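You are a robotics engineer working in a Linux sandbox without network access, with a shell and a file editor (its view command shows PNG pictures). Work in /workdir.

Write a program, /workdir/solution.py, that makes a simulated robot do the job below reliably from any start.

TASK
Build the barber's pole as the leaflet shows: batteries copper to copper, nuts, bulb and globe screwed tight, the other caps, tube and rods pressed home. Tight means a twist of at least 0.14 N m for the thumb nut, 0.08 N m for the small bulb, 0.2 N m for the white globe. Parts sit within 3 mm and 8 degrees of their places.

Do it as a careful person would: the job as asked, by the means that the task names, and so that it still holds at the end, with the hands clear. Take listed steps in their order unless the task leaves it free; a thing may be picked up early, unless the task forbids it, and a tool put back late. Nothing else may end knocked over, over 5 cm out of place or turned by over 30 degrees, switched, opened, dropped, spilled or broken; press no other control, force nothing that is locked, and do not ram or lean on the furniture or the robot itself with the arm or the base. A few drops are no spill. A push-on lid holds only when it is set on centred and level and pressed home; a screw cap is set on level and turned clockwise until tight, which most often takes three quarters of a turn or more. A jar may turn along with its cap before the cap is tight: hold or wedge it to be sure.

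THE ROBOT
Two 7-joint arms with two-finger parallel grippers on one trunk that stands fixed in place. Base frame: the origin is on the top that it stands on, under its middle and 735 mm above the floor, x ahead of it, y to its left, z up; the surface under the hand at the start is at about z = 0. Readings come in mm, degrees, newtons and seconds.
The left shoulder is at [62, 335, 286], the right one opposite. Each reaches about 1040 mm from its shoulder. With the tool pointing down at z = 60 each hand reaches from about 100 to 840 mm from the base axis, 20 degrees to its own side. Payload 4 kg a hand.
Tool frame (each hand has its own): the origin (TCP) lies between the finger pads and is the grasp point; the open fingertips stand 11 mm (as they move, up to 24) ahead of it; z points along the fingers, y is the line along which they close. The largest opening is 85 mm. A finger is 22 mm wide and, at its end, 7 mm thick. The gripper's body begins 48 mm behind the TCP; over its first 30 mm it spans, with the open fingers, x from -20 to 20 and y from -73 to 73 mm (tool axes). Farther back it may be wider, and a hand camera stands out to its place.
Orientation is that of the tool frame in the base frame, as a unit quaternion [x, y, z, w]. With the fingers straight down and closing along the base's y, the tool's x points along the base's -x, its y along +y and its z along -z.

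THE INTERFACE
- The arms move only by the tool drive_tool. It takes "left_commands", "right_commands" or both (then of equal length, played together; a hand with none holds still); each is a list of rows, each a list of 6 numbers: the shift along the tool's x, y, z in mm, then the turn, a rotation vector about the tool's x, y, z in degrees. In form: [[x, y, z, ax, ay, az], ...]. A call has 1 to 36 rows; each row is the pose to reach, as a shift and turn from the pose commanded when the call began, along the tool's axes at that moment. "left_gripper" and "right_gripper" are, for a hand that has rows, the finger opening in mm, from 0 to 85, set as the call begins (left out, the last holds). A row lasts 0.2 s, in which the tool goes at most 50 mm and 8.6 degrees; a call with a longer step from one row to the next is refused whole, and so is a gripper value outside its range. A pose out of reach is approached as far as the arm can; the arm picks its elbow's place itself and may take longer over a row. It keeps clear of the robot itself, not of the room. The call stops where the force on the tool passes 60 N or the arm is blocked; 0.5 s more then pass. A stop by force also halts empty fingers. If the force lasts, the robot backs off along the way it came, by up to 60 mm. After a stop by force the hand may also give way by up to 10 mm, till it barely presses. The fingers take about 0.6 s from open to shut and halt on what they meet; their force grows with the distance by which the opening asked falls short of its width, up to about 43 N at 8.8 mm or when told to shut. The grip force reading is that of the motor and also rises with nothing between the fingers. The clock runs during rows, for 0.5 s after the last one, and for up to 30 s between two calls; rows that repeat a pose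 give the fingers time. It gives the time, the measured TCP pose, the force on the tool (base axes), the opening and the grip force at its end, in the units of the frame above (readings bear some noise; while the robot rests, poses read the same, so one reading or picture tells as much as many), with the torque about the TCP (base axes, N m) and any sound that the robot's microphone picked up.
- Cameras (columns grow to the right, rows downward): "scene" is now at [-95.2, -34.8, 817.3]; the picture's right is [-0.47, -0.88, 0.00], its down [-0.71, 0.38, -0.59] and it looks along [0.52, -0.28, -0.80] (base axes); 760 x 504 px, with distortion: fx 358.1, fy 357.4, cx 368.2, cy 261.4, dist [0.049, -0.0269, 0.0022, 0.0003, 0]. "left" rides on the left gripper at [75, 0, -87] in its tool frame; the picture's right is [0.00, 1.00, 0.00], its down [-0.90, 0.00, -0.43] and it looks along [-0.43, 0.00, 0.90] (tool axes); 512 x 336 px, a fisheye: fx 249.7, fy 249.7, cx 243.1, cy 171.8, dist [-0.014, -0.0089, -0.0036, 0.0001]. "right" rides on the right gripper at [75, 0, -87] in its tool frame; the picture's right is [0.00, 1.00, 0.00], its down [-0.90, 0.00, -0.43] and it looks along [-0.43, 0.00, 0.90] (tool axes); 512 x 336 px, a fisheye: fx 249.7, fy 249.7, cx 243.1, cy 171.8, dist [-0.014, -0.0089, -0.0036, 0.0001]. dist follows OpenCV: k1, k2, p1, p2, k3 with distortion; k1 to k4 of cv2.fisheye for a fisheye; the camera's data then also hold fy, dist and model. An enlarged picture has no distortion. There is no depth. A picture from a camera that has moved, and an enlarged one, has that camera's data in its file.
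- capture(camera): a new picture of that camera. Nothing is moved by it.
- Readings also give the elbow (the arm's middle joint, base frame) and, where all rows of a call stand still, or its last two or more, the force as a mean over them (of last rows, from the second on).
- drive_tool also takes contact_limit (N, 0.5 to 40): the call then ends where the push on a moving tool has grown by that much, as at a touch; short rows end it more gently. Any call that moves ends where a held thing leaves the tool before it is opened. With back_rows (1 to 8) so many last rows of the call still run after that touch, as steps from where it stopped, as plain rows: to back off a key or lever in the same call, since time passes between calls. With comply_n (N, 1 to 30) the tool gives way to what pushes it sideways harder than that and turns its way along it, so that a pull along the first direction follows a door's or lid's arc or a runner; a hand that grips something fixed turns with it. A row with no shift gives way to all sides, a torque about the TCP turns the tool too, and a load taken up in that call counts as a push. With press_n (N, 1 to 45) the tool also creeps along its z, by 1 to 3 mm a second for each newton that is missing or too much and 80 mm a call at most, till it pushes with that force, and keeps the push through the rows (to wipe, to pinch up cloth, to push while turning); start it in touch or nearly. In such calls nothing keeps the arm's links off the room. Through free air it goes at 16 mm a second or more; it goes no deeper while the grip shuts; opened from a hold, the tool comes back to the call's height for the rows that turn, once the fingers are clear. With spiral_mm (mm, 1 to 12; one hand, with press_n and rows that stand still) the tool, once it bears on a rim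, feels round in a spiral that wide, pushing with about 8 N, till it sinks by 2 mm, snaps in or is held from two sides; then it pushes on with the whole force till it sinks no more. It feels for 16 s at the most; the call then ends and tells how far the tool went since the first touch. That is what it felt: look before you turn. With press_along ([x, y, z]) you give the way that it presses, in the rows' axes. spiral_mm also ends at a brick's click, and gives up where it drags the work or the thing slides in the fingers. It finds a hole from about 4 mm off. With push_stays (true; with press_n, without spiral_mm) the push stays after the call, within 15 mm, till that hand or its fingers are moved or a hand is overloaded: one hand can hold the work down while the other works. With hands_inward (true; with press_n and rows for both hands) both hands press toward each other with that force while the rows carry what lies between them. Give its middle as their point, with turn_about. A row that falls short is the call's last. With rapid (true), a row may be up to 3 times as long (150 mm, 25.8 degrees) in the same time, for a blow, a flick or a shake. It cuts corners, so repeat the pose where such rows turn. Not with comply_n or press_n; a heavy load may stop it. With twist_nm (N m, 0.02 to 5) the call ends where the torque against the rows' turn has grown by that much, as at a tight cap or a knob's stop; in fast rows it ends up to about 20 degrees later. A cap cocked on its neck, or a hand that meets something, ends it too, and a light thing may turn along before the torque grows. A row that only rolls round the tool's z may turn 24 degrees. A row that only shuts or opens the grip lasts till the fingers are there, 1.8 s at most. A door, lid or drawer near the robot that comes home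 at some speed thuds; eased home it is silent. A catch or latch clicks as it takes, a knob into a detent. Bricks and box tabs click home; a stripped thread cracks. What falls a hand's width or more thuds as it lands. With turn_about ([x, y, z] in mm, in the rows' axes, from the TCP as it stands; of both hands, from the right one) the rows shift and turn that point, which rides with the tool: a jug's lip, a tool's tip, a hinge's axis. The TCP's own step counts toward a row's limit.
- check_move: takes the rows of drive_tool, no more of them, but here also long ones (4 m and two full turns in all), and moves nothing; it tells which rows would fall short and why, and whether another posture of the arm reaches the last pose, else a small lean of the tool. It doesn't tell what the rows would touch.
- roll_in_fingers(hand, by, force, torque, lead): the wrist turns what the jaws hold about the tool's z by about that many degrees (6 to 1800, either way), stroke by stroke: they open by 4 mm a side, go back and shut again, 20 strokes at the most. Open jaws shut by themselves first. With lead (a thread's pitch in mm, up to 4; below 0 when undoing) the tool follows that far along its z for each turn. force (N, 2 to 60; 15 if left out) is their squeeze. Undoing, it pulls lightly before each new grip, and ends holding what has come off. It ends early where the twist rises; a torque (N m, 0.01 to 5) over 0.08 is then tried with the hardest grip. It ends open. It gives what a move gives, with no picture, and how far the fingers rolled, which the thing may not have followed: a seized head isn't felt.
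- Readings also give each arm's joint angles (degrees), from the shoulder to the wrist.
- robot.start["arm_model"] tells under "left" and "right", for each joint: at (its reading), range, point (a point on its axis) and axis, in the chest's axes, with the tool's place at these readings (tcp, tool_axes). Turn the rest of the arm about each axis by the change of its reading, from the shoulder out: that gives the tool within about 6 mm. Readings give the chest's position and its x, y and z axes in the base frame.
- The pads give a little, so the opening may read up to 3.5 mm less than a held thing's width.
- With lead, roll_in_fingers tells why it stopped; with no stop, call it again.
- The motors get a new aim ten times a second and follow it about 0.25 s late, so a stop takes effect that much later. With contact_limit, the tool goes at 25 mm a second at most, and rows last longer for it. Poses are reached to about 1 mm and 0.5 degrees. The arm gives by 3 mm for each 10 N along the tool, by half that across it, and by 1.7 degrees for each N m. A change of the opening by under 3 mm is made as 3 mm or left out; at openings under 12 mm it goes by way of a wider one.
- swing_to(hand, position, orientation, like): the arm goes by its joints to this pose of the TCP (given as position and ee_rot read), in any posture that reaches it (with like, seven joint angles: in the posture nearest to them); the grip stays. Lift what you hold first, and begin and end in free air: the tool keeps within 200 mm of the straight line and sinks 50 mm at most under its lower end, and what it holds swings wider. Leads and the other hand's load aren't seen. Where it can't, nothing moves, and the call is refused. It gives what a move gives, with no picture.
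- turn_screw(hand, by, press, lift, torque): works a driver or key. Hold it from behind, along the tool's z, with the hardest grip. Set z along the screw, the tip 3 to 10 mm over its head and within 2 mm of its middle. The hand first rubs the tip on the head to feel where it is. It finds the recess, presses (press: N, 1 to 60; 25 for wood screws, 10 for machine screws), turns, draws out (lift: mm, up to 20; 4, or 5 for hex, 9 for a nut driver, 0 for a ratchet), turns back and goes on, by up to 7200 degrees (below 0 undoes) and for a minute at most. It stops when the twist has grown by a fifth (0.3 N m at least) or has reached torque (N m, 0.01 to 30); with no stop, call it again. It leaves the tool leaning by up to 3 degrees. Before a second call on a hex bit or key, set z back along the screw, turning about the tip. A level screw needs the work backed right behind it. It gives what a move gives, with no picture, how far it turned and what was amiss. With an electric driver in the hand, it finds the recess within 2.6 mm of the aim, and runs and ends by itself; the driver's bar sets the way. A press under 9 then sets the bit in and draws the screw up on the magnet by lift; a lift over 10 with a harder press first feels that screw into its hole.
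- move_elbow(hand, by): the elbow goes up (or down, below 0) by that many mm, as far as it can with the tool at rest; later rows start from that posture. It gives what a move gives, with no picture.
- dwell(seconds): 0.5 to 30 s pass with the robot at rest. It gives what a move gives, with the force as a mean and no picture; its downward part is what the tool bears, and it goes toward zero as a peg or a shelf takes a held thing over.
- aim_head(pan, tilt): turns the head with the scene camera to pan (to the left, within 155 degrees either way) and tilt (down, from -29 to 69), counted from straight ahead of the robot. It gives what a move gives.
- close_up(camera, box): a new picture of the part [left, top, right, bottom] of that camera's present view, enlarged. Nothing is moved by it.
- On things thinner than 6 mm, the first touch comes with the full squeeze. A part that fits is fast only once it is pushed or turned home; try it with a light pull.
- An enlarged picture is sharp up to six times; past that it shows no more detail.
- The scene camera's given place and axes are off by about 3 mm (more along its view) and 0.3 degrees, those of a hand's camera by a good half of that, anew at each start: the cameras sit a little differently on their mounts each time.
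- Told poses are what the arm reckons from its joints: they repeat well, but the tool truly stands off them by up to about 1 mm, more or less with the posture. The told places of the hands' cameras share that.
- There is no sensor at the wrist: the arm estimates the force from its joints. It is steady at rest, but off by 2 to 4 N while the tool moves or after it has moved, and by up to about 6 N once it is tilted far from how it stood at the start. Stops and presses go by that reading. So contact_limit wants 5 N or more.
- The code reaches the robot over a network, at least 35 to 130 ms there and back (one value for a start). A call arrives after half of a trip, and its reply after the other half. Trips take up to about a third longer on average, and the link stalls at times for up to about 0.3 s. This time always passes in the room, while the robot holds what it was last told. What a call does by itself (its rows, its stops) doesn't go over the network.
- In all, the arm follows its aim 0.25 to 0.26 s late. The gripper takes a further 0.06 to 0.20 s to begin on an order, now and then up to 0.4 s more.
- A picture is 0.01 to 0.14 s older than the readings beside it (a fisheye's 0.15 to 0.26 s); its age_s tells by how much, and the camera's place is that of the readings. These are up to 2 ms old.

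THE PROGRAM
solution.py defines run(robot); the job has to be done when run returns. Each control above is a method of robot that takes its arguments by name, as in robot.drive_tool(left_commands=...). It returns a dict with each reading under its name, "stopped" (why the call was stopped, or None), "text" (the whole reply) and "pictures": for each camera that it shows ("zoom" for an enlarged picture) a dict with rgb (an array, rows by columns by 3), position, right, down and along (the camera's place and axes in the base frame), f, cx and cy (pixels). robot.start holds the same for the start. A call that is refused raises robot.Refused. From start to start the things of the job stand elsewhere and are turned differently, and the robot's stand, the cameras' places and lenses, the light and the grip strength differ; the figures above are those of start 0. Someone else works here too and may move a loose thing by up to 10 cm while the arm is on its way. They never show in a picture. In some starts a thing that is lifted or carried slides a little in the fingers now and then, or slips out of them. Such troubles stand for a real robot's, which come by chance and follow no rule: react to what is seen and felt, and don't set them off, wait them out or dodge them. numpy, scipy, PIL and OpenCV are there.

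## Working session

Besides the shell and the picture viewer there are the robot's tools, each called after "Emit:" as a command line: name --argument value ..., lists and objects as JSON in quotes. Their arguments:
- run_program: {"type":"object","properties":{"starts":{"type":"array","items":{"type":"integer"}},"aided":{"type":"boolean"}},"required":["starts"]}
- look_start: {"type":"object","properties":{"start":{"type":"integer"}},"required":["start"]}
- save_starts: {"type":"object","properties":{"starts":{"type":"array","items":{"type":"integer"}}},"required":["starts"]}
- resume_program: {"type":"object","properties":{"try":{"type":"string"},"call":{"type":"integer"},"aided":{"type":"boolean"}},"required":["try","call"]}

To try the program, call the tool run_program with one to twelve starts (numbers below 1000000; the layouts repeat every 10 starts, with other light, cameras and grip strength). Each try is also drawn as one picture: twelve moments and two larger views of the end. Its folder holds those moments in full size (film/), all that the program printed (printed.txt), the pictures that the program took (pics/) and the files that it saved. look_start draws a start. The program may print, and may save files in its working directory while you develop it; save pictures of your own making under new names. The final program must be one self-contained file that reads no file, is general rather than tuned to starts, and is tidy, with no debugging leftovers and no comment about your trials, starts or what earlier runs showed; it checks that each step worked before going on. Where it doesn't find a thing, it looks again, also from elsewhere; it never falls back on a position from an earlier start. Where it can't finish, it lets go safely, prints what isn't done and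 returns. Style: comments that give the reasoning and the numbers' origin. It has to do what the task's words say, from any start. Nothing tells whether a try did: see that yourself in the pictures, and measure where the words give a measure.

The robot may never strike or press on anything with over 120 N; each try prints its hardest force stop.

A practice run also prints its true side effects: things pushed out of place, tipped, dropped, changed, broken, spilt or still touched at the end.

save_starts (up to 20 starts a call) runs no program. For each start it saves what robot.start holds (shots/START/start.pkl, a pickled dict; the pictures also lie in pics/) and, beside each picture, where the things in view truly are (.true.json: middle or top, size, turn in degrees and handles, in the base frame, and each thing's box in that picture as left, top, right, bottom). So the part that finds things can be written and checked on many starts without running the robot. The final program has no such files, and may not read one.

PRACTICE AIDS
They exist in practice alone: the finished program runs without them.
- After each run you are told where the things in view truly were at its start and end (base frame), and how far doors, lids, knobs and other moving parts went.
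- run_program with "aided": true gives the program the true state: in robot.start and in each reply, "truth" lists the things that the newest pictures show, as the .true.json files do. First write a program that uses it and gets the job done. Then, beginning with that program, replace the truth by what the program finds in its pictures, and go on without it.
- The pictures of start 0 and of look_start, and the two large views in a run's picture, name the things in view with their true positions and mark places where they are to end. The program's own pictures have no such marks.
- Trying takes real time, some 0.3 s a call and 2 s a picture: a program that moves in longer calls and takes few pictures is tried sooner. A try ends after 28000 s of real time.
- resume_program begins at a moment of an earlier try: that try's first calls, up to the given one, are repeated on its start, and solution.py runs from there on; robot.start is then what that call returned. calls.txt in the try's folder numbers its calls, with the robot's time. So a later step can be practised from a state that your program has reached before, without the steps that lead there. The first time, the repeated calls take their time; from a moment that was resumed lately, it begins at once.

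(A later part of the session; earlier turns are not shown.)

View /workdir/pics/m0.png

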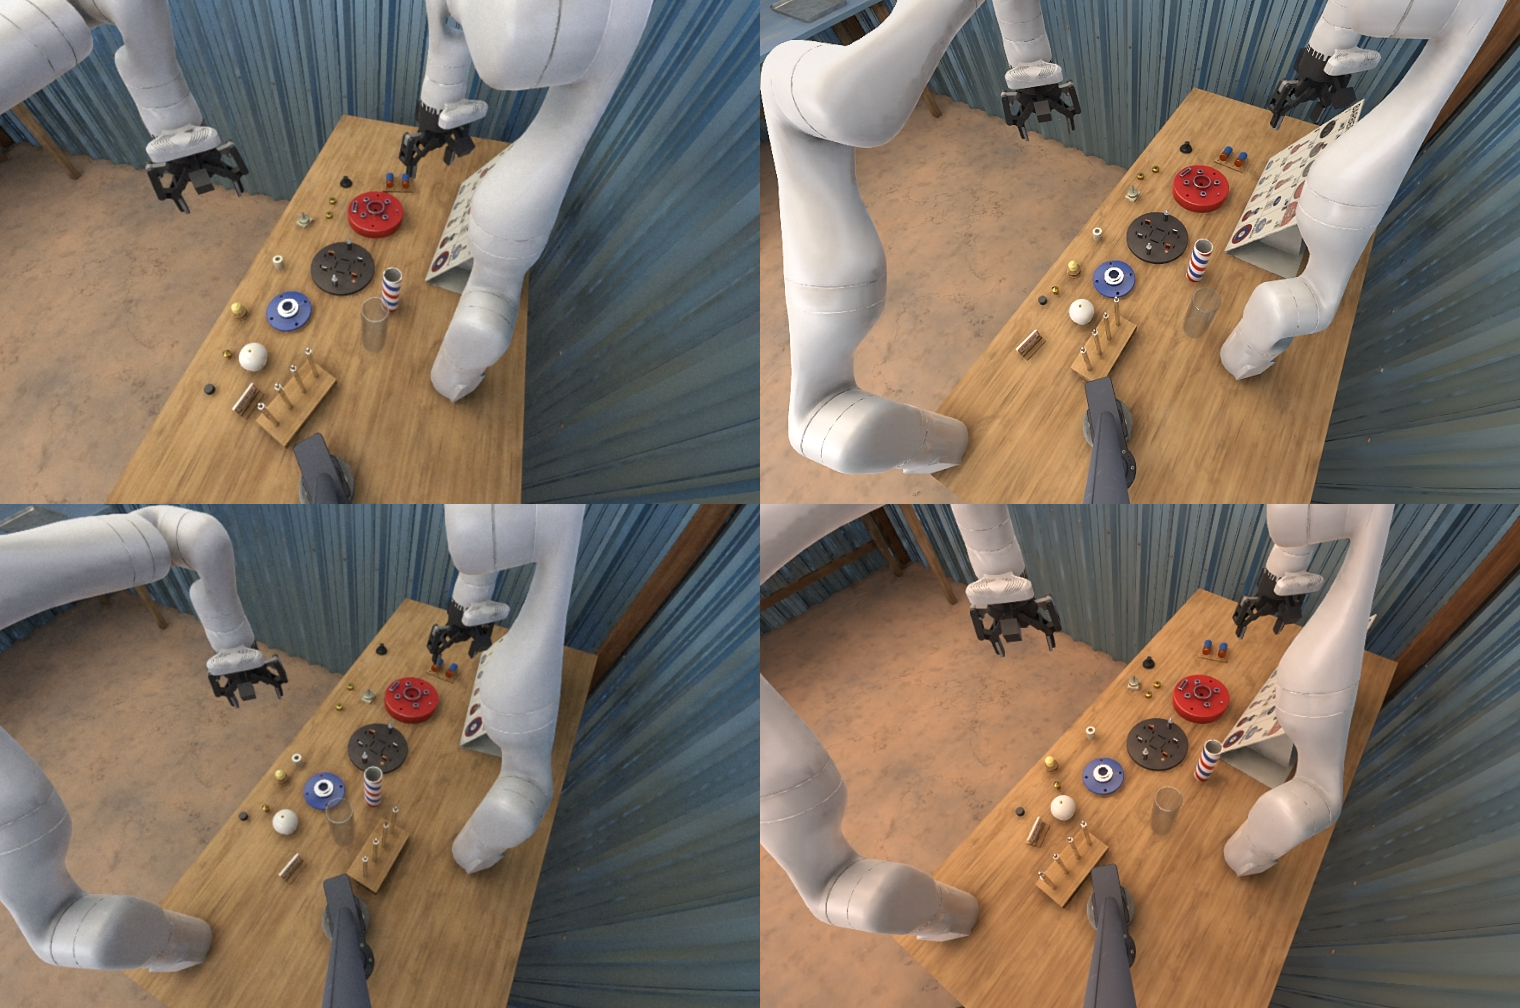

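View /workdir/pics/m1.png

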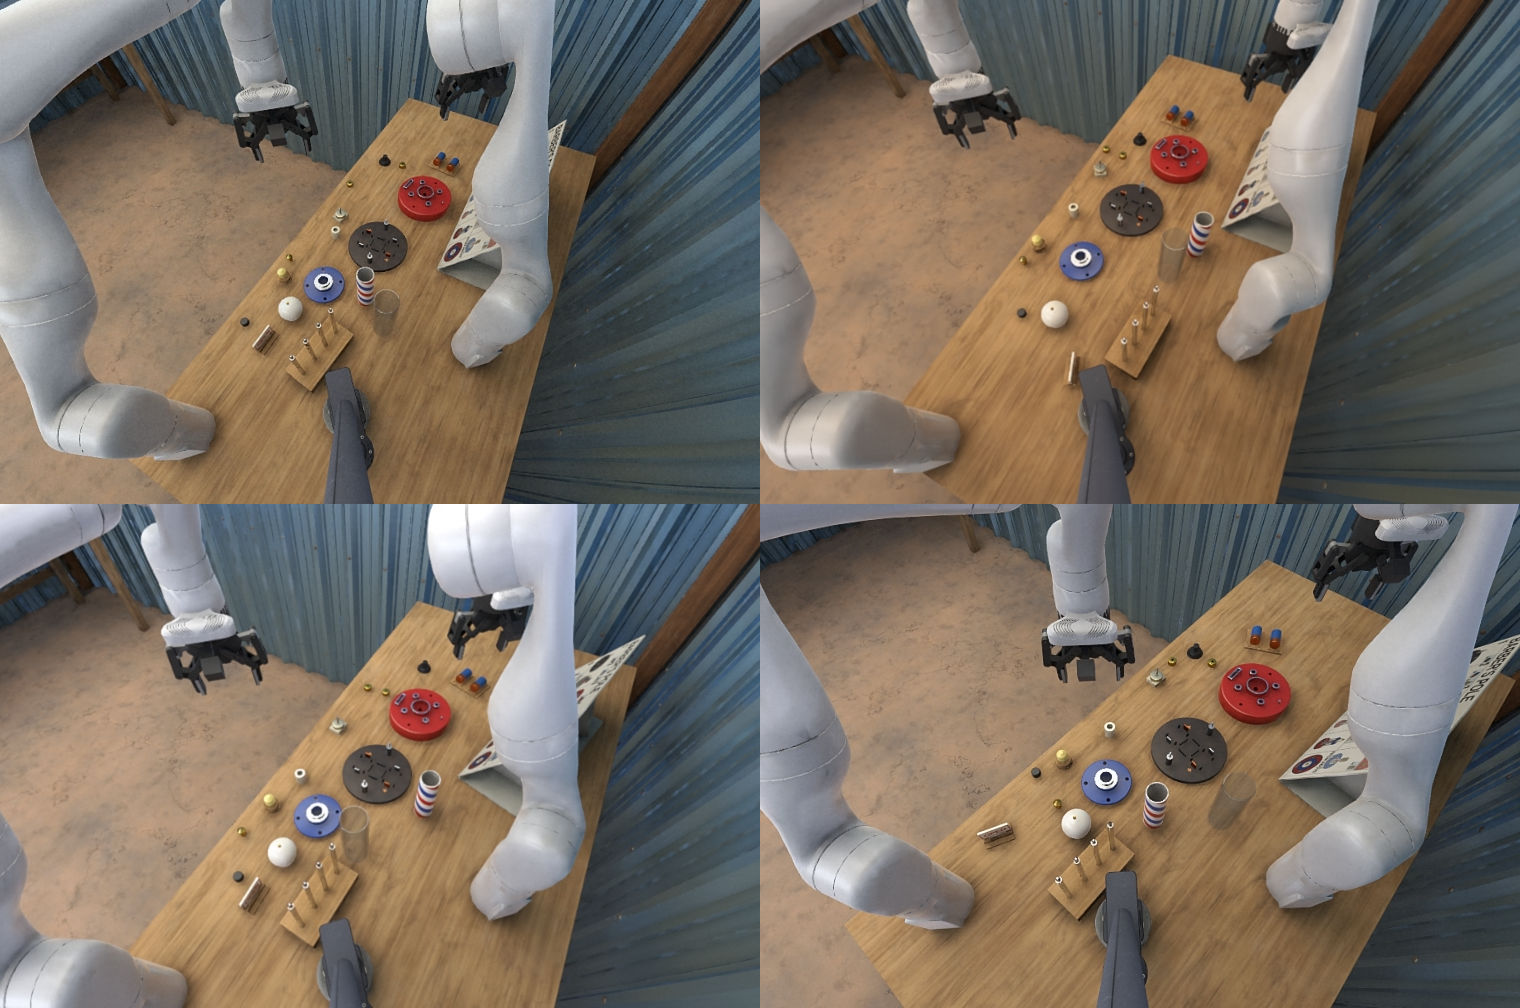

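View /workdir/pics/m2.png

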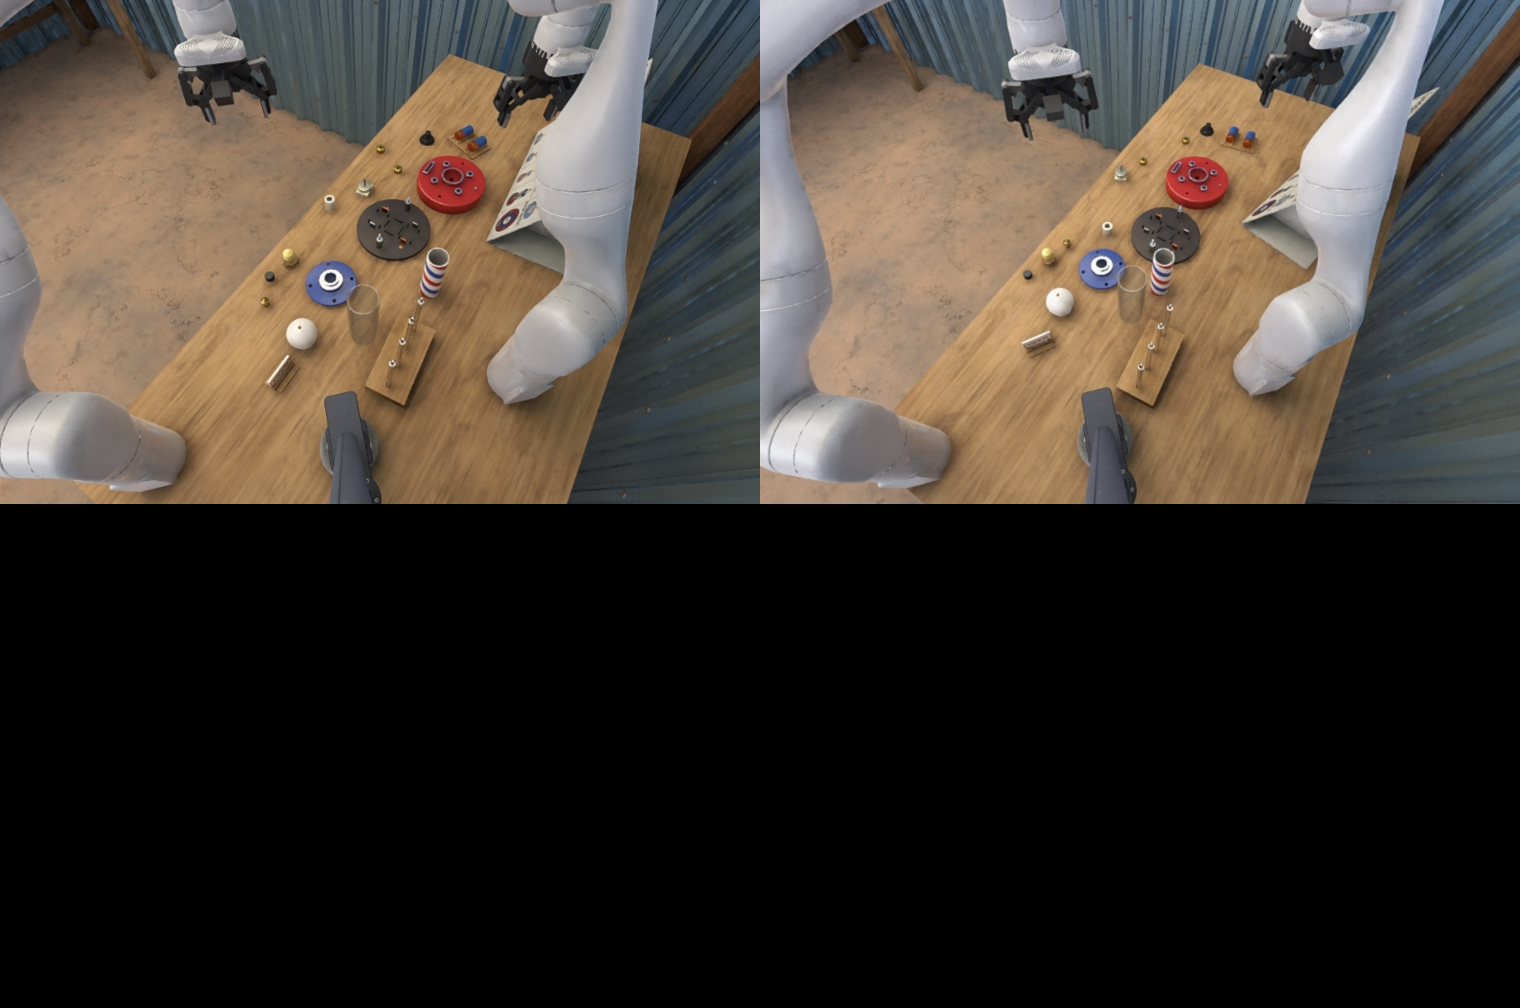

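```bash
mkdir -p /workdir/dev; cd /workdir; cat > dev/lib0.py <<'E'
import numpy as np, cv2, json, pickle
from scipy.spatial.transform import Rotation as Rot
from PIL import Image

def Rdown(yaw):
    # tool pointing down; yaw=0 -> tool x along -x
    return Rot.from_euler('z', yaw, degrees=True).as_matrix() @ np.diag([-1., 1., -1.])

class B:
    def __init__(s, robot):
        s.r = robot; s.last = robot.start
        s.cmd = {h: s.meas(h) for h in ('left', 'right')}
    def meas(s, h):
        return np.array(s.last[h + '_position'], float), Rot.from_quat(s.last[h + '_ee_rot']).as_matrix()
    def move(s, h, p, R=None, step=40., astep=8., grip=None, **kw):
        p = np.array(p, float)
        while True:
            p0, R0 = s.cmd[h]
            if R is None: R = R0
            d = R0.T @ (p - p0); a = Rot.from_matrix(R0.T @ R).as_rotvec(degrees=True)
            n = max(1, int(np.ceil(max(np.linalg.norm(d) / step, np.linalg.norm(a) / astep))))
            m = min(n, 36)
            rows = [list(map(float, np.r_[d, a] * (i + 1) / n)) for i in range(m)]
            k = {h + '_commands': rows}
            if grip is not None: k[h + '_gripper'] = grip
            s.last = s.r.drive_tool(**k, **kw)
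            if s.last['stopped']:
                print('STOP', s.last['stopped']); s.cmd[h] = s.meas(h); return s.last
            s.cmd[h] = (p0 + R0 @ d * m / n, R0 @ Rot.from_rotvec(a * m / n, degrees=True).as_matrix())
            if m == n: return s.last
    def cap(s, cam, name=None):
        o = s.r.capture(camera=cam); pic = o['pictures'][cam]
        if name: Image.fromarray(pic['rgb']).save(name + '.png'); pickle.dump(o, open(name + '.pkl', 'wb'))
        return pic
    def zoom(s, cam, box, name=None):
        o = s.r.close_up(camera=cam, box=[int(v) for v in box]); pic = o['pictures']['zoom']
        if name: Image.fromarray(pic['rgb']).save(name + '.png'); pickle.dump(o, open(name + '.pkl', 'wb'))
        return pic
E
cat dev/lib0.py > solution.py; cat >> solution.py <<'E'
import time
def run(robot):
    b = B(robot)
    print(robot.start['truth'])
    t=time.time()
    z = b.zoom('right', [0, 0, 260, 220], 'z0'); print({k:(v if k!='rgb' else v.shape) for k,v in z.items()}, time.time()-t)
    o = b.move('left', [400, 300, 400]); print(o['text'], list(o['pictures']), time.time()-t)
    # look at the leaflet
    o = b.move('right', [400, -380, 300], Rdown(-120)); print(o['text'])
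    b.cap('right', 'c1')
    o = b.move('right', [430, -400, 280], Rdown(-120) @ Rot.from_euler('y', -20, degrees=True).as_matrix()); print(o['text'])
    b.cap('right', 'c2')
    b.zoom('right', [100, 40, 400, 260], 'z2')
    print(time.time()-t)
E
```

```text
(no output)
```

Emit:
run_program --starts '[0]' --aided true

```text
start 0: the program ran to its end; ended at 8 s after 7 calls; force stops 0; side effects: none; picture: runs/002_start0/film.png
truly, at the start (base frame, mm): iron pole foot middle [446.0, -245.0, 30.0], turned 137.0 degrees; gear motor middle [654.0, -217.0, 24.0], turned 118.0 degrees; round battery middle [654.0, -576.0, 19.0], turned 149.0 degrees; round battery middle [681.0, -531.0, 19.0], turned 149.0 degrees; red pole cover middle [573.0, -418.0, 23.0], turned 144.0 degrees; striped drum middle [285.0, -300.0, 70.0], turned 158.0 degrees; open sign middle [224.0, 88.0, 25.0], turned 123.0 degrees; thumb nut middle [642.0, -294.0, 7.0], turned 116.0 degrees; thumb nut middle [694.0, -329.0, 7.0], turned 99.0 degrees; ribbed switch cap middle [288.0, 153.0, 8.0], turned 136.0 degrees; drive disc middle [753.0, -405.0, 15.0], turned 135.0 degrees; clear tube middle [218.0, -218.0, 80.0], turned 130.0 degrees; guard rod middle [196.0, -62.0, 92.0], turned 116.0 degrees; guard rod middle [178.0, -26.0, 92.0], turned 116.0 degrees; guard rod middle [161.0, 10.0, 92.0], turned 116.0 degrees; guard rod middle [144.0, 46.0, 92.0], turned 116.0 degrees
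truly, at the end (base frame, mm): iron pole foot middle [446.0, -245.0, 30.0], turned 137.0 degrees; gear motor middle [654.0, -217.0, 24.0], turned 118.0 degrees; round battery middle [654.0, -576.0, 19.0], turned 149.0 degrees; round battery middle [681.0, -531.0, 19.0], turned 149.0 degrees; red pole cover middle [573.0, -418.0, 23.0], turned 144.0 degrees; striped drum middle [285.0, -300.0, 70.0], turned 158.0 degrees; open sign middle [224.0, 88.0, 25.0], turned 123.0 degrees; thumb nut middle [642.0, -294.0, 7.0], turned 116.0 degrees; thumb nut middle [694.0, -329.0, 7.0], turned 99.0 degrees; ribbed switch cap middle [288.0, 153.0, 8.0], turned 136.0 degrees; drive disc middle [753.0, -405.0, 15.0], turned 135.0 degrees; clear tube middle [218.0, -218.0, 80.0], turned 130.0 degrees; guard rod middle [196.0, -62.0, 92.0], turned 116.0 degrees; guard rod middle [178.0, -26.0, 92.0], turned 116.0 degrees; guard rod middle [161.0, 10.0, 92.0], turned 116.0 degrees; guard rod middle [144.0, 46.0, 92.0], turned 116.0 degrees
 84.6, 3.2, 90.8, 171.4]
left_elbow: [91.1, 351.9, 705.3]
right_position: [387.5, -441.5, 320.8]
right_ee_rot: [0.001, 1.0, -0.001, 0.001]
right_contact_force: [-0.5, -0.4, 0.5]
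right_ft_torque: [0.06, -0.03, 0.07]
right_grip_width: 85.0
right_gripper_force: 0.0
right_joint angles: [35.7, 7.5, 62.7, 99.7, -6.9, 76.8, -151.7]
right_elbow: [115.1, -301.9, 702.0]
left joints allow a turn about the tool's z of: [0.0, -350.0]
chest position: [0.2, -0.1, 285.8]
chest axes: [[1.0, 0.0, 0.0], [0.0, 1.0, 0.0], [0.0, 0.0, 1.0]]
head pan, tilt: [-28.2, 53.6] [] 3.8375391960144043
clock: 6.2
left_position: [400.4, 298.8, 400.1]
left_ee_rot: [0.0, 1.0, 0.001, 0.0]
left_contact_force: [1.3, -2.1, -0.6]
left_ft_torque: [0.19, 0.26, -0.18]
left_grip_width: 85.0
left_gripper_force: 0.0
left_joint angles: [-25.3, 5.5, -34.1, 84.6, 3.2, 90.8, 171.5]
left_elbow: [91.1, 351.9, 705.3]
right_position: [395.8, -400.2, 306.2]
right_ee_rot: [0.652, 0.758, 0.0, 0.0]
right_contact_force: [-0.5, -1.4, 1.3]
right_ft_torque: [0.27, 0.0, -0.03]
right_grip_width: 85.0
right_gripper_force: 0.0
right_joint angles: [36.4, 62.6, 130.0, 102.1, -50.0, 117.4, -175.4]
right_elbow: [372.0, -120.2, 474.9]
right hand out of reach, approached as far as the arm can: row 11 (row 11: joint 6, 7 at its end (1 is at the shoulder); short by 4.0 mm and 7.0 degrees)
right joints allow a turn about the tool's z of: [0.0, -360.0]
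chest position: [0.2, -0.1, 285.8]
chest axes: [[1.0, 0.0, 0.0], [0.0, 1.0, 0.0], [0.0, 0.0, 1.0]]
head pan, tilt: [-28.2, 53.6]
clock: 7.5
left_position: [400.4, 298.9, 400.0]
left_ee_rot: [0.0, 1.0, 0.001, 0.0]
left_contact_force: [1.4, -2.1, -0.4]
left_ft_torque: [0.19, 0.26, -0.16]
left_grip_width: 85.0
left_gripper_force: 0.0
left_joint angles: [-25.3, 5.6, -34.1, 84.6, 3.2, 90.8, 171.5]
left_elbow: [91.1, 351.9, 705.3]
right_position: [418.0, -399.2, 292.5]
right_ee_rot: [0.646, 0.755, -0.075, 0.089]
right_contact_force: [0.8, -0.3, 1.3]
right_ft_torque: [0.1, 0.16, 0.01]
right_grip_width: 85.0
right_gripper_force: 0.1
right_joint angles: [38.8, 74.9, 140.4, 104.6, -55.9, 117.5, -175.4]
right_elbow: [388.2, -87.9, 392.1]
right hand out of reach, approached as far as the arm can: row 3 (row 3: joint 6, 7 at its end (1 is at the shoulder); short by 15.0 mm and 7.0 degrees)
right joints allow a turn about the tool's z of: [0.0, -360.0]
chest position: [0.2, -0.1, 285.8]
chest axes: [[1.0, 0.0, 0.0], [0.0, 1.0, 0.0], [0.0, 0.0, 1.0]]
head pan, tilt: [-28.2, 53.6]
12.250320672988892
```

```bash
cd /workdir; ls -R runs/002_start0; head -c 5000 runs/002_start0/printed.txt | tail -c 2200; cat runs/002_start0/calls.txt | cut -c1-200
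```

```text
runs/002_start0:
c1.pkl
c1.png
c2.pkl
c2.png
calls.txt
film
film.png
pics
printed.txt
solution.py
z0.pkl
z0.png
z2.pkl
z2.png

runs/002_start0/film:
00_0s.png
01_0s.png
02_0s.png
03_6s.png
04_6s.png
05_6s.png
06_6s.png
07_6s.png
08_6s.png
09_8s.png
10_8s.png
11_8s.png

runs/002_start0/pics:
000_left.json
000_left.png
000_right.json
000_right.png
000_scene.json
000_scene.png
001_zoom.json
001_zoom.png
005_right.json
005_right.png
007_right.json
007_right.png
008_zoom.json
008_zoom.png
ght_position: [387.5, -441.5, 320.8]
right_ee_rot: [0.001, 1.0, -0.001, 0.001]
right_contact_force: [-0.5, -0.4, 0.5]
right_ft_torque: [0.06, -0.03, 0.07]
right_grip_width: 85.0
right_gripper_force: 0.0
right_joint angles: [35.7, 7.5, 62.7, 99.7, -6.9, 76.8, -151.7]
right_elbow: [115.1, -301.9, 702.0]
left joints allow a turn about the tool's z of: [0.0, -350.0]
chest position: [0.2, -0.1, 285.8]
chest axes: [[1.0, 0.0, 0.0], [0.0, 1.0, 0.0], [0.0, 0.0, 1.0]]
head pan, tilt: [-28.2, 53.6] [] 3.8375391960144043
clock: 6.2
left_position: [400.4, 298.8, 400.1]
left_ee_rot: [0.0, 1.0, 0.001, 0.0]
left_contact_force: [1.3, -2.1, -0.6]
left_ft_torque: [0.19, 0.26, -0.18]
left_grip_width: 85.0
left_gripper_force: 0.0
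left_joint angles: [-25.3, 5.5, -34.1, 84.6, 3.2, 90.8, 171.5]
left_elbow: [91.1, 351.9, 705.3]
right_position: [395.8, -400.2, 306.2]
right_ee_rot: [0.652, 0.758, 0.0, 0.0]
right_contact_force: [-0.5, -1.4, 1.3]
right_ft_torque: [0.27, 0.0, -0.03]
right_grip_width: 85.0
right_gripper_force: 0.0
right_joint angles: [36.4, 62.6, 130.0, 102.1, -50.0, 117.4, -175.4]
right_elbow: [372.0, -120.2, 474.9]
right hand out of reach, approached as far as the arm can: row 11 (row 11: joint 6, 7 at its end (1 is at the shoulder); short by 4.0 mm and 7.0 degrees)
right joints allow a turn about the tool's z of: [0.0, -360.0]
chest position: [0.2, -0.1, 285.8]
chest axes: [[1.0, 0.0, 0.0], [0.0, 1.0, 0.0], [0.0, 0.0, 1.0]]
head pan, tilt: [-28.2, 53.6]
clock: 7.5
left_position: [400.4, 298.9, 400.0]
left_ee_rot: [0.0, 1.0, 0.001, 0.0]
left_contact_force: [1.4, -2.1, -0.4]
left_ft_torque: [0.19, 0.26, -0.16]
left_grip_width: 85.0
left_gripper_force: 0.0
left_joint angles: [-25.3, 5.6, -34.1, 84.6, 3.2, 90.8, 171.5]
left_elbow: [91.1, 351.9, 705.3]
right_position: [418.0, -399.2, 292.5]
right_ee_rot: [0.646, 0.755, -0.075, 0.089]
right_contact_force: [0.8, -0.3, 1.3]
right_ft_torque: [0.1, 0.16, 0.01]
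right_grip_width: 85.0
right_gripper_force: 0.1
right_joint angles: [38.8, 74.9, 140.4, 104.6, -55.9, 117.5, -175.4]
right_elbow: [388.2, -87.9, 392.1]
right hand out of reach, approached as far as the arm can: row 3 (row 3: joint 6, 7 at its end (1 is at the shoulder); short1 0.1 s close_up
2 3.3 s drive_tool
3 6.2 s drive_tool
4 6.2 s capture
5 7.5 s drive_tool
6 7.6 s capture
7 7.7 s close_up
```

View /workdir/runs/002_start0/film.png

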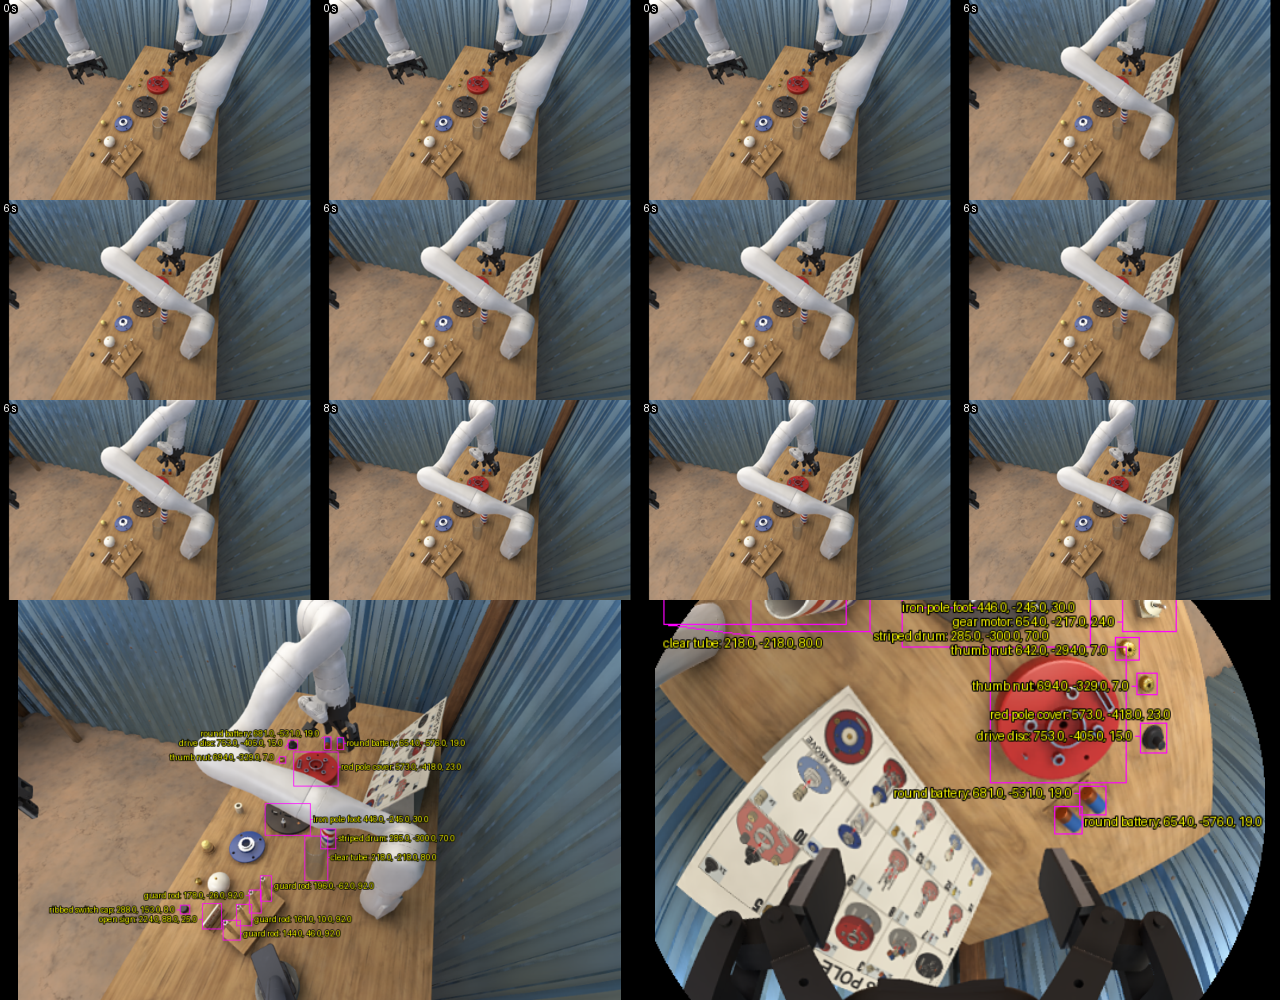

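View /workdir/runs/002_start0/z0.png

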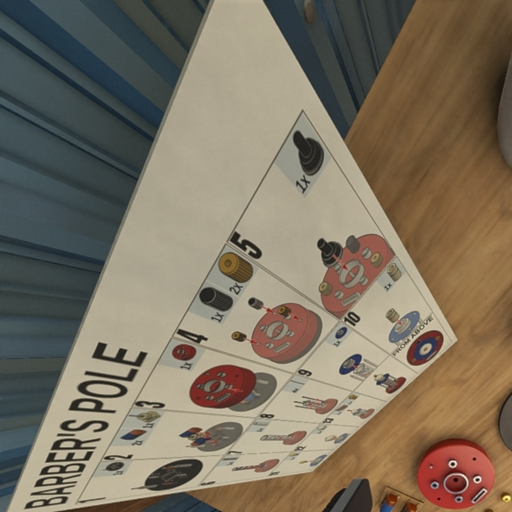

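View /workdir/runs/002_start0/z2.png

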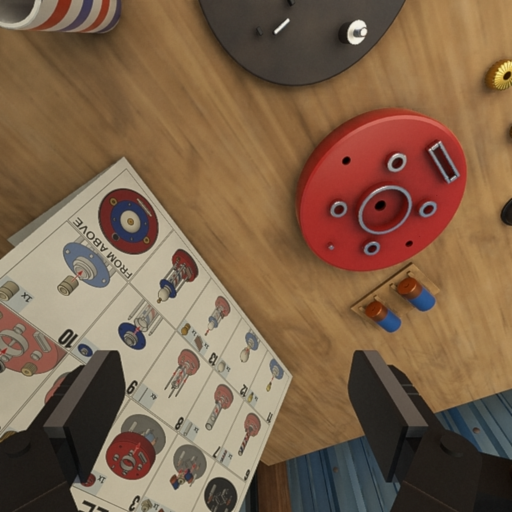

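```bash
cd /workdir; cat runs/002_start0/pics/001_zoom.json; echo; cat runs/002_start0/pics/008_zoom.json; echo; grep -o "{'position.*" runs/002_start0/printed.txt; python3 -c "
import pickle
d=pickle.load(open('runs/002_start0/z2.pkl','rb')); print(d.keys()); print(d['text']); print([t['name'] for t in d['truth']])
d=pickle.load(open('runs/002_start0/c2.pkl','rb')); print(d.keys()); print(d['text']); print([t['name'] for t in d['truth']])"
```

```text
{"position": [313.3, -441.0, 407.2], "right": [0.0014, 1.0, -0.0017], "down": [0.9022, -0.0005, 0.4314], "along": [0.4314, -0.0022, -0.9022], "f": 208.0, "cx": 445.8, "cy": 445.8, "age_s": 0.214}
{"position": [404.3, -306.9, 359.2], "right": [0.9878, 0.1558, 0.0013], "down": [0.1204, -0.7689, 0.628], "along": [0.0989, -0.6201, -0.7782], "f": 323.2, "cx": 239.4, "cy": 299.6, "age_s": 0.221}
{'position': array([ 313.3, -441. ,  407.2]), 'right': array([ 0.0014,  1.    , -0.0017]), 'down': array([ 9.022e-01, -5.000e-04,  4.314e-01]), 'along': array([ 0.4314, -0.0022, -0.9022]), 'f': 208.0, 'cx': 445.8, 'cy': 445.8, 'age_s': 0.214, 'rgb': (512, 512, 3)} 1.5616989135742188
dict_keys(['stopped', 'text', '1.29 times; it has an f, cx and cy of its own', 'truth', 'pictures'])
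1.29 times; it has an f, cx and cy of its own
['iron pole foot', 'gear motor', 'round battery', 'round battery', 'red pole cover', 'striped drum', 'open sign', 'thumb nut', 'thumb nut', 'ribbed switch cap', 'drive disc', 'clear tube', 'guard rod', 'guard rod', 'guard rod', 'guard rod']
dict_keys(['stopped', 'text', 'taken', 'truth', 'pictures'])
taken
['iron pole foot', 'gear motor', 'round battery', 'round battery', 'red pole cover', 'striped drum', 'open sign', 'thumb nut', 'thumb nut', 'ribbed switch cap', 'drive disc', 'clear tube', 'guard rod', 'guard rod', 'guard rod', 'guard rod']
```

```bash
cd /workdir; cat >> dev/lib0.py <<'E'

def project(pic, P):
    P = np.atleast_2d(np.array(P, float)) - pic['position']
    c = np.c_[P @ pic['right'], P @ pic['down'], P @ pic['along']]
    fy = pic.get('fy', pic['f'])
    if pic.get('model') == 'fisheye':
        r = np.hypot(c[:, 0], c[:, 1]); th = np.arctan2(r, c[:, 2]); k = pic['dist']
        td = th * (1 + k[0] * th**2 + k[1] * th**4 + k[2] * th**6 + k[3] * th**8)
        s = td / np.maximum(r, 1e-9); x, y = c[:, 0] * s, c[:, 1] * s
    else:
        x, y = c[:, 0] / c[:, 2], c[:, 1] / c[:, 2]
        if pic.get('model') == 'radial':
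            k1, k2, p1, p2, k3 = pic['dist']; r2 = x * x + y * y; g = 1 + k1 * r2 + k2 * r2**2 + k3 * r2**3
            x, y = x * g + 2 * p1 * x * y + p2 * (r2 + 2 * x * x), y * g + p1 * (r2 + 2 * y * y) + 2 * p2 * x * y
    return np.c_[pic['cx'] + pic['f'] * x, pic['cy'] + fy * y]

CAM = np.array([75., 0, -87]); ALONG = np.array([-0.4307, 0, 0.9025])
def campic(b, h):
    p, R = b.meas(h); pic = dict(b.r.start['pictures'][h])
    pic.update(position=p + R @ CAM, right=R[:, 1], along=R @ ALONG, down=R @ np.array([-0.9025, 0, -0.4307]))
    return pic
def zoom_at(b, h, P, half, name=None):
    pic = campic(b, h); uv = project(pic, P)[0]
    w = half * pic['f'] / np.linalg.norm(np.array(P) - pic['position'])
    box = [max(0, uv[0] - w), max(0, uv[1] - w), min(511, uv[0] + w), min(335, uv[1] + w)]
    return b.zoom(h, box, name)
def look(b, h, P, dist, R, off=0., **kw):
    # camera at dist from P, P seen off degrees above the optical axis
    a = Rot.from_euler('y', off, degrees=True).as_matrix() @ ALONG
    return b.move(h, np.array(P) - R @ a * dist - R @ CAM, R, **kw)
def Ry(a): return Rot.from_euler('y', a, degrees=True).as_matrix()
E
cat dev/lib0.py > solution.py; cat >> solution.py <<'E'
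def run(robot):
    b = B(robot)
    o = b.move('left', [400, 300, 400])
    o = b.move('right', [560, -430, 320], Rdown(110)); print(o['text'])
    o = b.move('right', [540, -490, 320], Rdown(219)); print(o['text'])
    C = np.array([363, -641, 140.])
    o = look(b, 'right', C, 380, Rdown(219) @ Ry(-15), 12); print(o['text'])
    b.cap('right', 'c1')
    u = np.array([-0.631, 0.776, 0]); v = np.array([-0.776 * .55, -0.631 * .55, .83])
    zoom_at(b, 'right', C, 230, 'all')
    for i in (-1, 0, 1):
        for j in (-1, 0, 1):
            zoom_at(b, 'right', C + u * 145 * i + v * 95 * j, 85, f'z{i+1}{j+1}')
E
```

```text
(no output)
```

Emit:
run_program --starts '[0]'

```text
start 0: the program ran to its end; ended at 14 s after 15 calls; force stops 0; side effects: none; picture: runs/003_start0/film.png
truly, at the start (base frame, mm): iron pole foot middle [446.0, -245.0, 30.0], turned 137.0 degrees; gear motor middle [654.0, -217.0, 24.0], turned 118.0 degrees; round battery middle [654.0, -576.0, 19.0], turned 149.0 degrees; round battery middle [681.0, -531.0, 19.0], turned 149.0 degrees; red pole cover middle [573.0, -418.0, 23.0], turned 144.0 degrees; striped drum middle [285.0, -300.0, 70.0], turned 158.0 degrees; open sign middle [224.0, 88.0, 25.0], turned 123.0 degrees; thumb nut middle [642.0, -294.0, 7.0], turned 116.0 degrees; thumb nut middle [694.0, -329.0, 7.0], turned 99.0 degrees; ribbed switch cap middle [288.0, 153.0, 8.0], turned 136.0 degrees; drive disc middle [753.0, -405.0, 15.0], turned 135.0 degrees; clear tube middle [218.0, -218.0, 80.0], turned 130.0 degrees; guard rod middle [196.0, -62.0, 92.0], turned 116.0 degrees; guard rod middle [178.0, -26.0, 92.0], turned 116.0 degrees; guard rod middle [161.0, 10.0, 92.0], turned 116.0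 degrees; guard rod middle [144.0, 46.0, 92.0], turned 116.0 degrees
truly, at the end (base frame, mm): iron pole foot middle [446.0, -245.0, 30.0], turned 137.0 degrees; gear motor middle [654.0, -217.0, 24.0], turned 118.0 degrees; round battery middle [654.0, -576.0, 19.0], turned 149.0 degrees; round battery middle [681.0, -531.0, 19.0], turned 149.0 degrees; red pole cover middle [573.0, -418.0, 23.0], turned 144.0 degrees; striped drum middle [285.0, -300.0, 70.0], turned 158.0 degrees; open sign middle [224.0, 88.0, 25.0], turned 123.0 degrees; thumb nut middle [642.0, -294.0, 7.0], turned 116.0 degrees; thumb nut middle [694.0, -329.0, 7.0], turned 99.0 degrees; ribbed switch cap middle [288.0, 153.0, 8.0], turned 136.0 degrees; drive disc middle [753.0, -405.0, 15.0], turned 135.0 degrees; clear tube middle [218.0, -218.0, 80.0], turned 130.0 degrees; guard rod middle [196.0, -62.0, 92.0], turned 116.0 degrees; guard rod middle [178.0, -26.0, 92.0], turned 116.0 degrees; guard rod middle [161.0, 10.0, 92.0], turned 116.0 degrees; guard rod middle [144.0, 46.0, 92.0], turned 116.0 degrees
clock: 6.5
left_position: [400.4, 298.7, 400.2]
left_ee_rot: [0.0, 1.0, 0.001, 0.0]
left_contact_force: [3.7, -0.9, 0.1]
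left_ft_torque: [0.02, 0.66, -0.03]
left_grip_width: 85.0
left_gripper_force: 0.0
left_joint angles: [-25.3, 5.5, -34.1, 84.6, 3.2, 90.8, 171.5]
left_elbow: [91.1, 351.9, 705.3]
right_position: [559.6, -430.6, 319.6]
right_ee_rot: [0.82, -0.573, -0.002, -0.001]
right_contact_force: [0.8, 0.1, 0.0]
right_ft_torque: [0.09, 0.23, 0.06]
right_grip_width: 85.0
right_gripper_force: 0.0
right_joint angles: [6.5, 29.6, 32.6, 68.0, -15.7, 86.8, -46.3]
right_elbow: [270.0, -313.2, 649.9]
right joints allow a turn about the tool's z of: [160.0, -240.0]
chest position: [0.2, -0.1, 285.8]
chest axes: [[1.0, 0.0, 0.0], [0.0, 1.0, 0.0], [0.0, 0.0, 1.0]]
head pan, tilt: [-28.2, 53.6]
clock: 10.3
left_position: [400.4, 298.7, 400.2]
left_ee_rot: [0.0, 1.0, 0.001, 0.0]
left_contact_force: [3.6, -1.0, 0.4]
left_ft_torque: [0.02, 0.66, -0.04]
left_grip_width: 85.0
left_gripper_force: 0.0
left_joint angles: [-25.3, 5.6, -34.1, 84.6, 3.2, 90.8, 171.4]
left_elbow: [91.1, 351.9, 705.3]
right_position: [539.6, -490.1, 319.0]
right_ee_rot: [0.943, 0.334, -0.001, 0.0]
right_contact_force: [0.7, -1.6, 0.4]
right_ft_torque: [0.38, 0.22, 0.12]
right_grip_width: 85.0
right_gripper_force: 0.0
right_joint angles: [-12.7, 27.3, 10.2, 68.6, -4.6, 84.6, 61.2]
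right_elbow: [248.1, -378.0, 659.0]
right joints allow a turn about the tool's z of: [270.0, -130.0]
chest position: [0.2, -0.1, 285.8]
chest axes: [[1.0, 0.0, 0.0], [0.0, 1.0, 0.0], [0.0, 0.0, 1.0]]
head pan, tilt: [-28.2, 53.6]
clock: 12.0
left_position: [400.4, 298.7, 400.2]
left_ee_rot: [0.0, 1.0, 0.001, 0.0]
left_contact_force: [3.6, -0.7, 0.3]
left_ft_torque: [-0.01, 0.65, -0.03]
left_grip_width: 85.0
left_gripper_force: 0.0
left_joint angles: [-25.3, 5.6, -34.1, 84.6, 3.2, 90.8, 171.4]
left_elbow: [91.1, 351.9, 705.3]
right_position: [429.9, -587.0, 409.4]
right_ee_rot: [0.934, 0.333, -0.122, 0.043]
right_contact_force: [0.0, -0.3, 1.0]
right_ft_torque: [0.09, 0.03, 0.14]
right_grip_width: 85.0
right_gripper_force: 0.0
right_joint angles: [-17.5, 23.3, 14.4, 60.5, 8.5, 101.9, 71.6]
right_elbow: [218.0, -385.9, 671.9]
right joints allow a turn about the tool's z of: [290.0, -110.0]
chest position: [0.2, -0.1, 285.8]
chest axes: [[1.0, -0.0001, 0.0], [0.0001, 1.0, 0.0], [0.0, 0.0, 1.0]]
head pan, tilt: [-28.2, 53.6]
```

View /workdir/runs/003_start0/all.png

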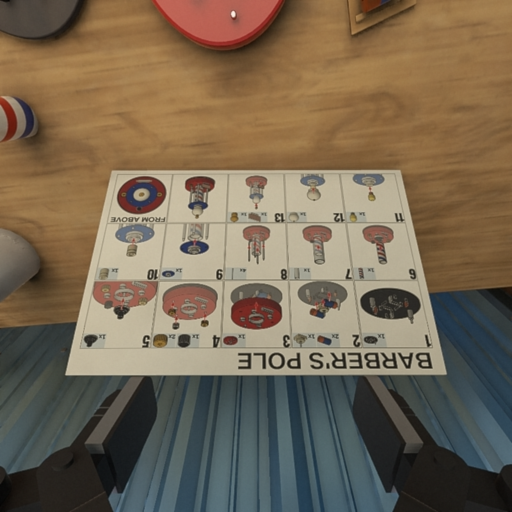

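```bash
cd /workdir; cat > dev/leaf.py <<'E'
import sys; sys.path.insert(0,'dev')
from lib0 import *
d='runs/003_start0/'
A=pickle.load(open(d+'all.pkl','rb'))['pictures']['zoom']
def ray(p,u,v):
    r=p['right']*(u-p['cx'])/p['f']+p['down']*(v-p['cy'])/p['f']+p['along']; return r/np.linalg.norm(r)
c=[(446,375),(66,375),(110,170),(400,170)]
rays=[ray(A,*x) for x in c]
Z=pickle.load(open('runs/002_start0/z0.pkl','rb'))['pictures']['zoom']
b0=A['position']+rays[2]*(-A['position'][2]/rays[2][2]); b1=A['position']+rays[3]*(-A['position'][2]/rays[3][2])
print(b0,b1)
w=b1-b0
# top corners: r0*t0 - r1*t1 = w
t=np.linalg.lstsq(np.c_[rays[0],-rays[1]],w,rcond=None)[0]
t0=A['position']+rays[0]*t[0]; t1=A['position']+rays[1]*t[1]; print(t0,t1, np.linalg.norm(t0-b1))
S=5
W,H=int(np.linalg.norm(w)*S),int(np.linalg.norm(t0-b1)*S)
uu,vv=np.meshgrid(np.arange(W)/W,np.arange(H)/H)
P=t0+uu.reshape(-1,1)*(-w)+vv.reshape(-1,1)*(b1-t0)
out=np.zeros((H,W,3),np.uint8); best=np.full((H,W),1e9)
for n in ['all']+[f'z{i}{j}' for i in range(3) for j in range(3)]:
    p=pickle.load(open(d+n+'.pkl','rb'))['pictures']['zoom']
    uv=project(p,P).astype(np.float32).reshape(H,W,2)
    im=cv2.remap(p['rgb'],uv[...,0],uv[...,1],cv2.INTER_CUBIC)
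    s=np.abs(uv-256).max(2); s[s>255]=2e9
    if n=='all': s=s*0+1e8
    m=s<best; out[m]=im[m]; best[m]=s[m]
Image.fromarray(out).save('pics/leaf.png'); print(W,H)
E
python3 dev/leaf.py
```

```text
[ 2.97749360e+02 -4.14664695e+02  5.68434189e-14] [ 568.20736499 -745.88580233    0.        ]
[ 450.07024366 -845.0181321   261.80244266] [ 179.55749662 -513.84175931  261.88395365] 303.8488394298583
2138 1519
```

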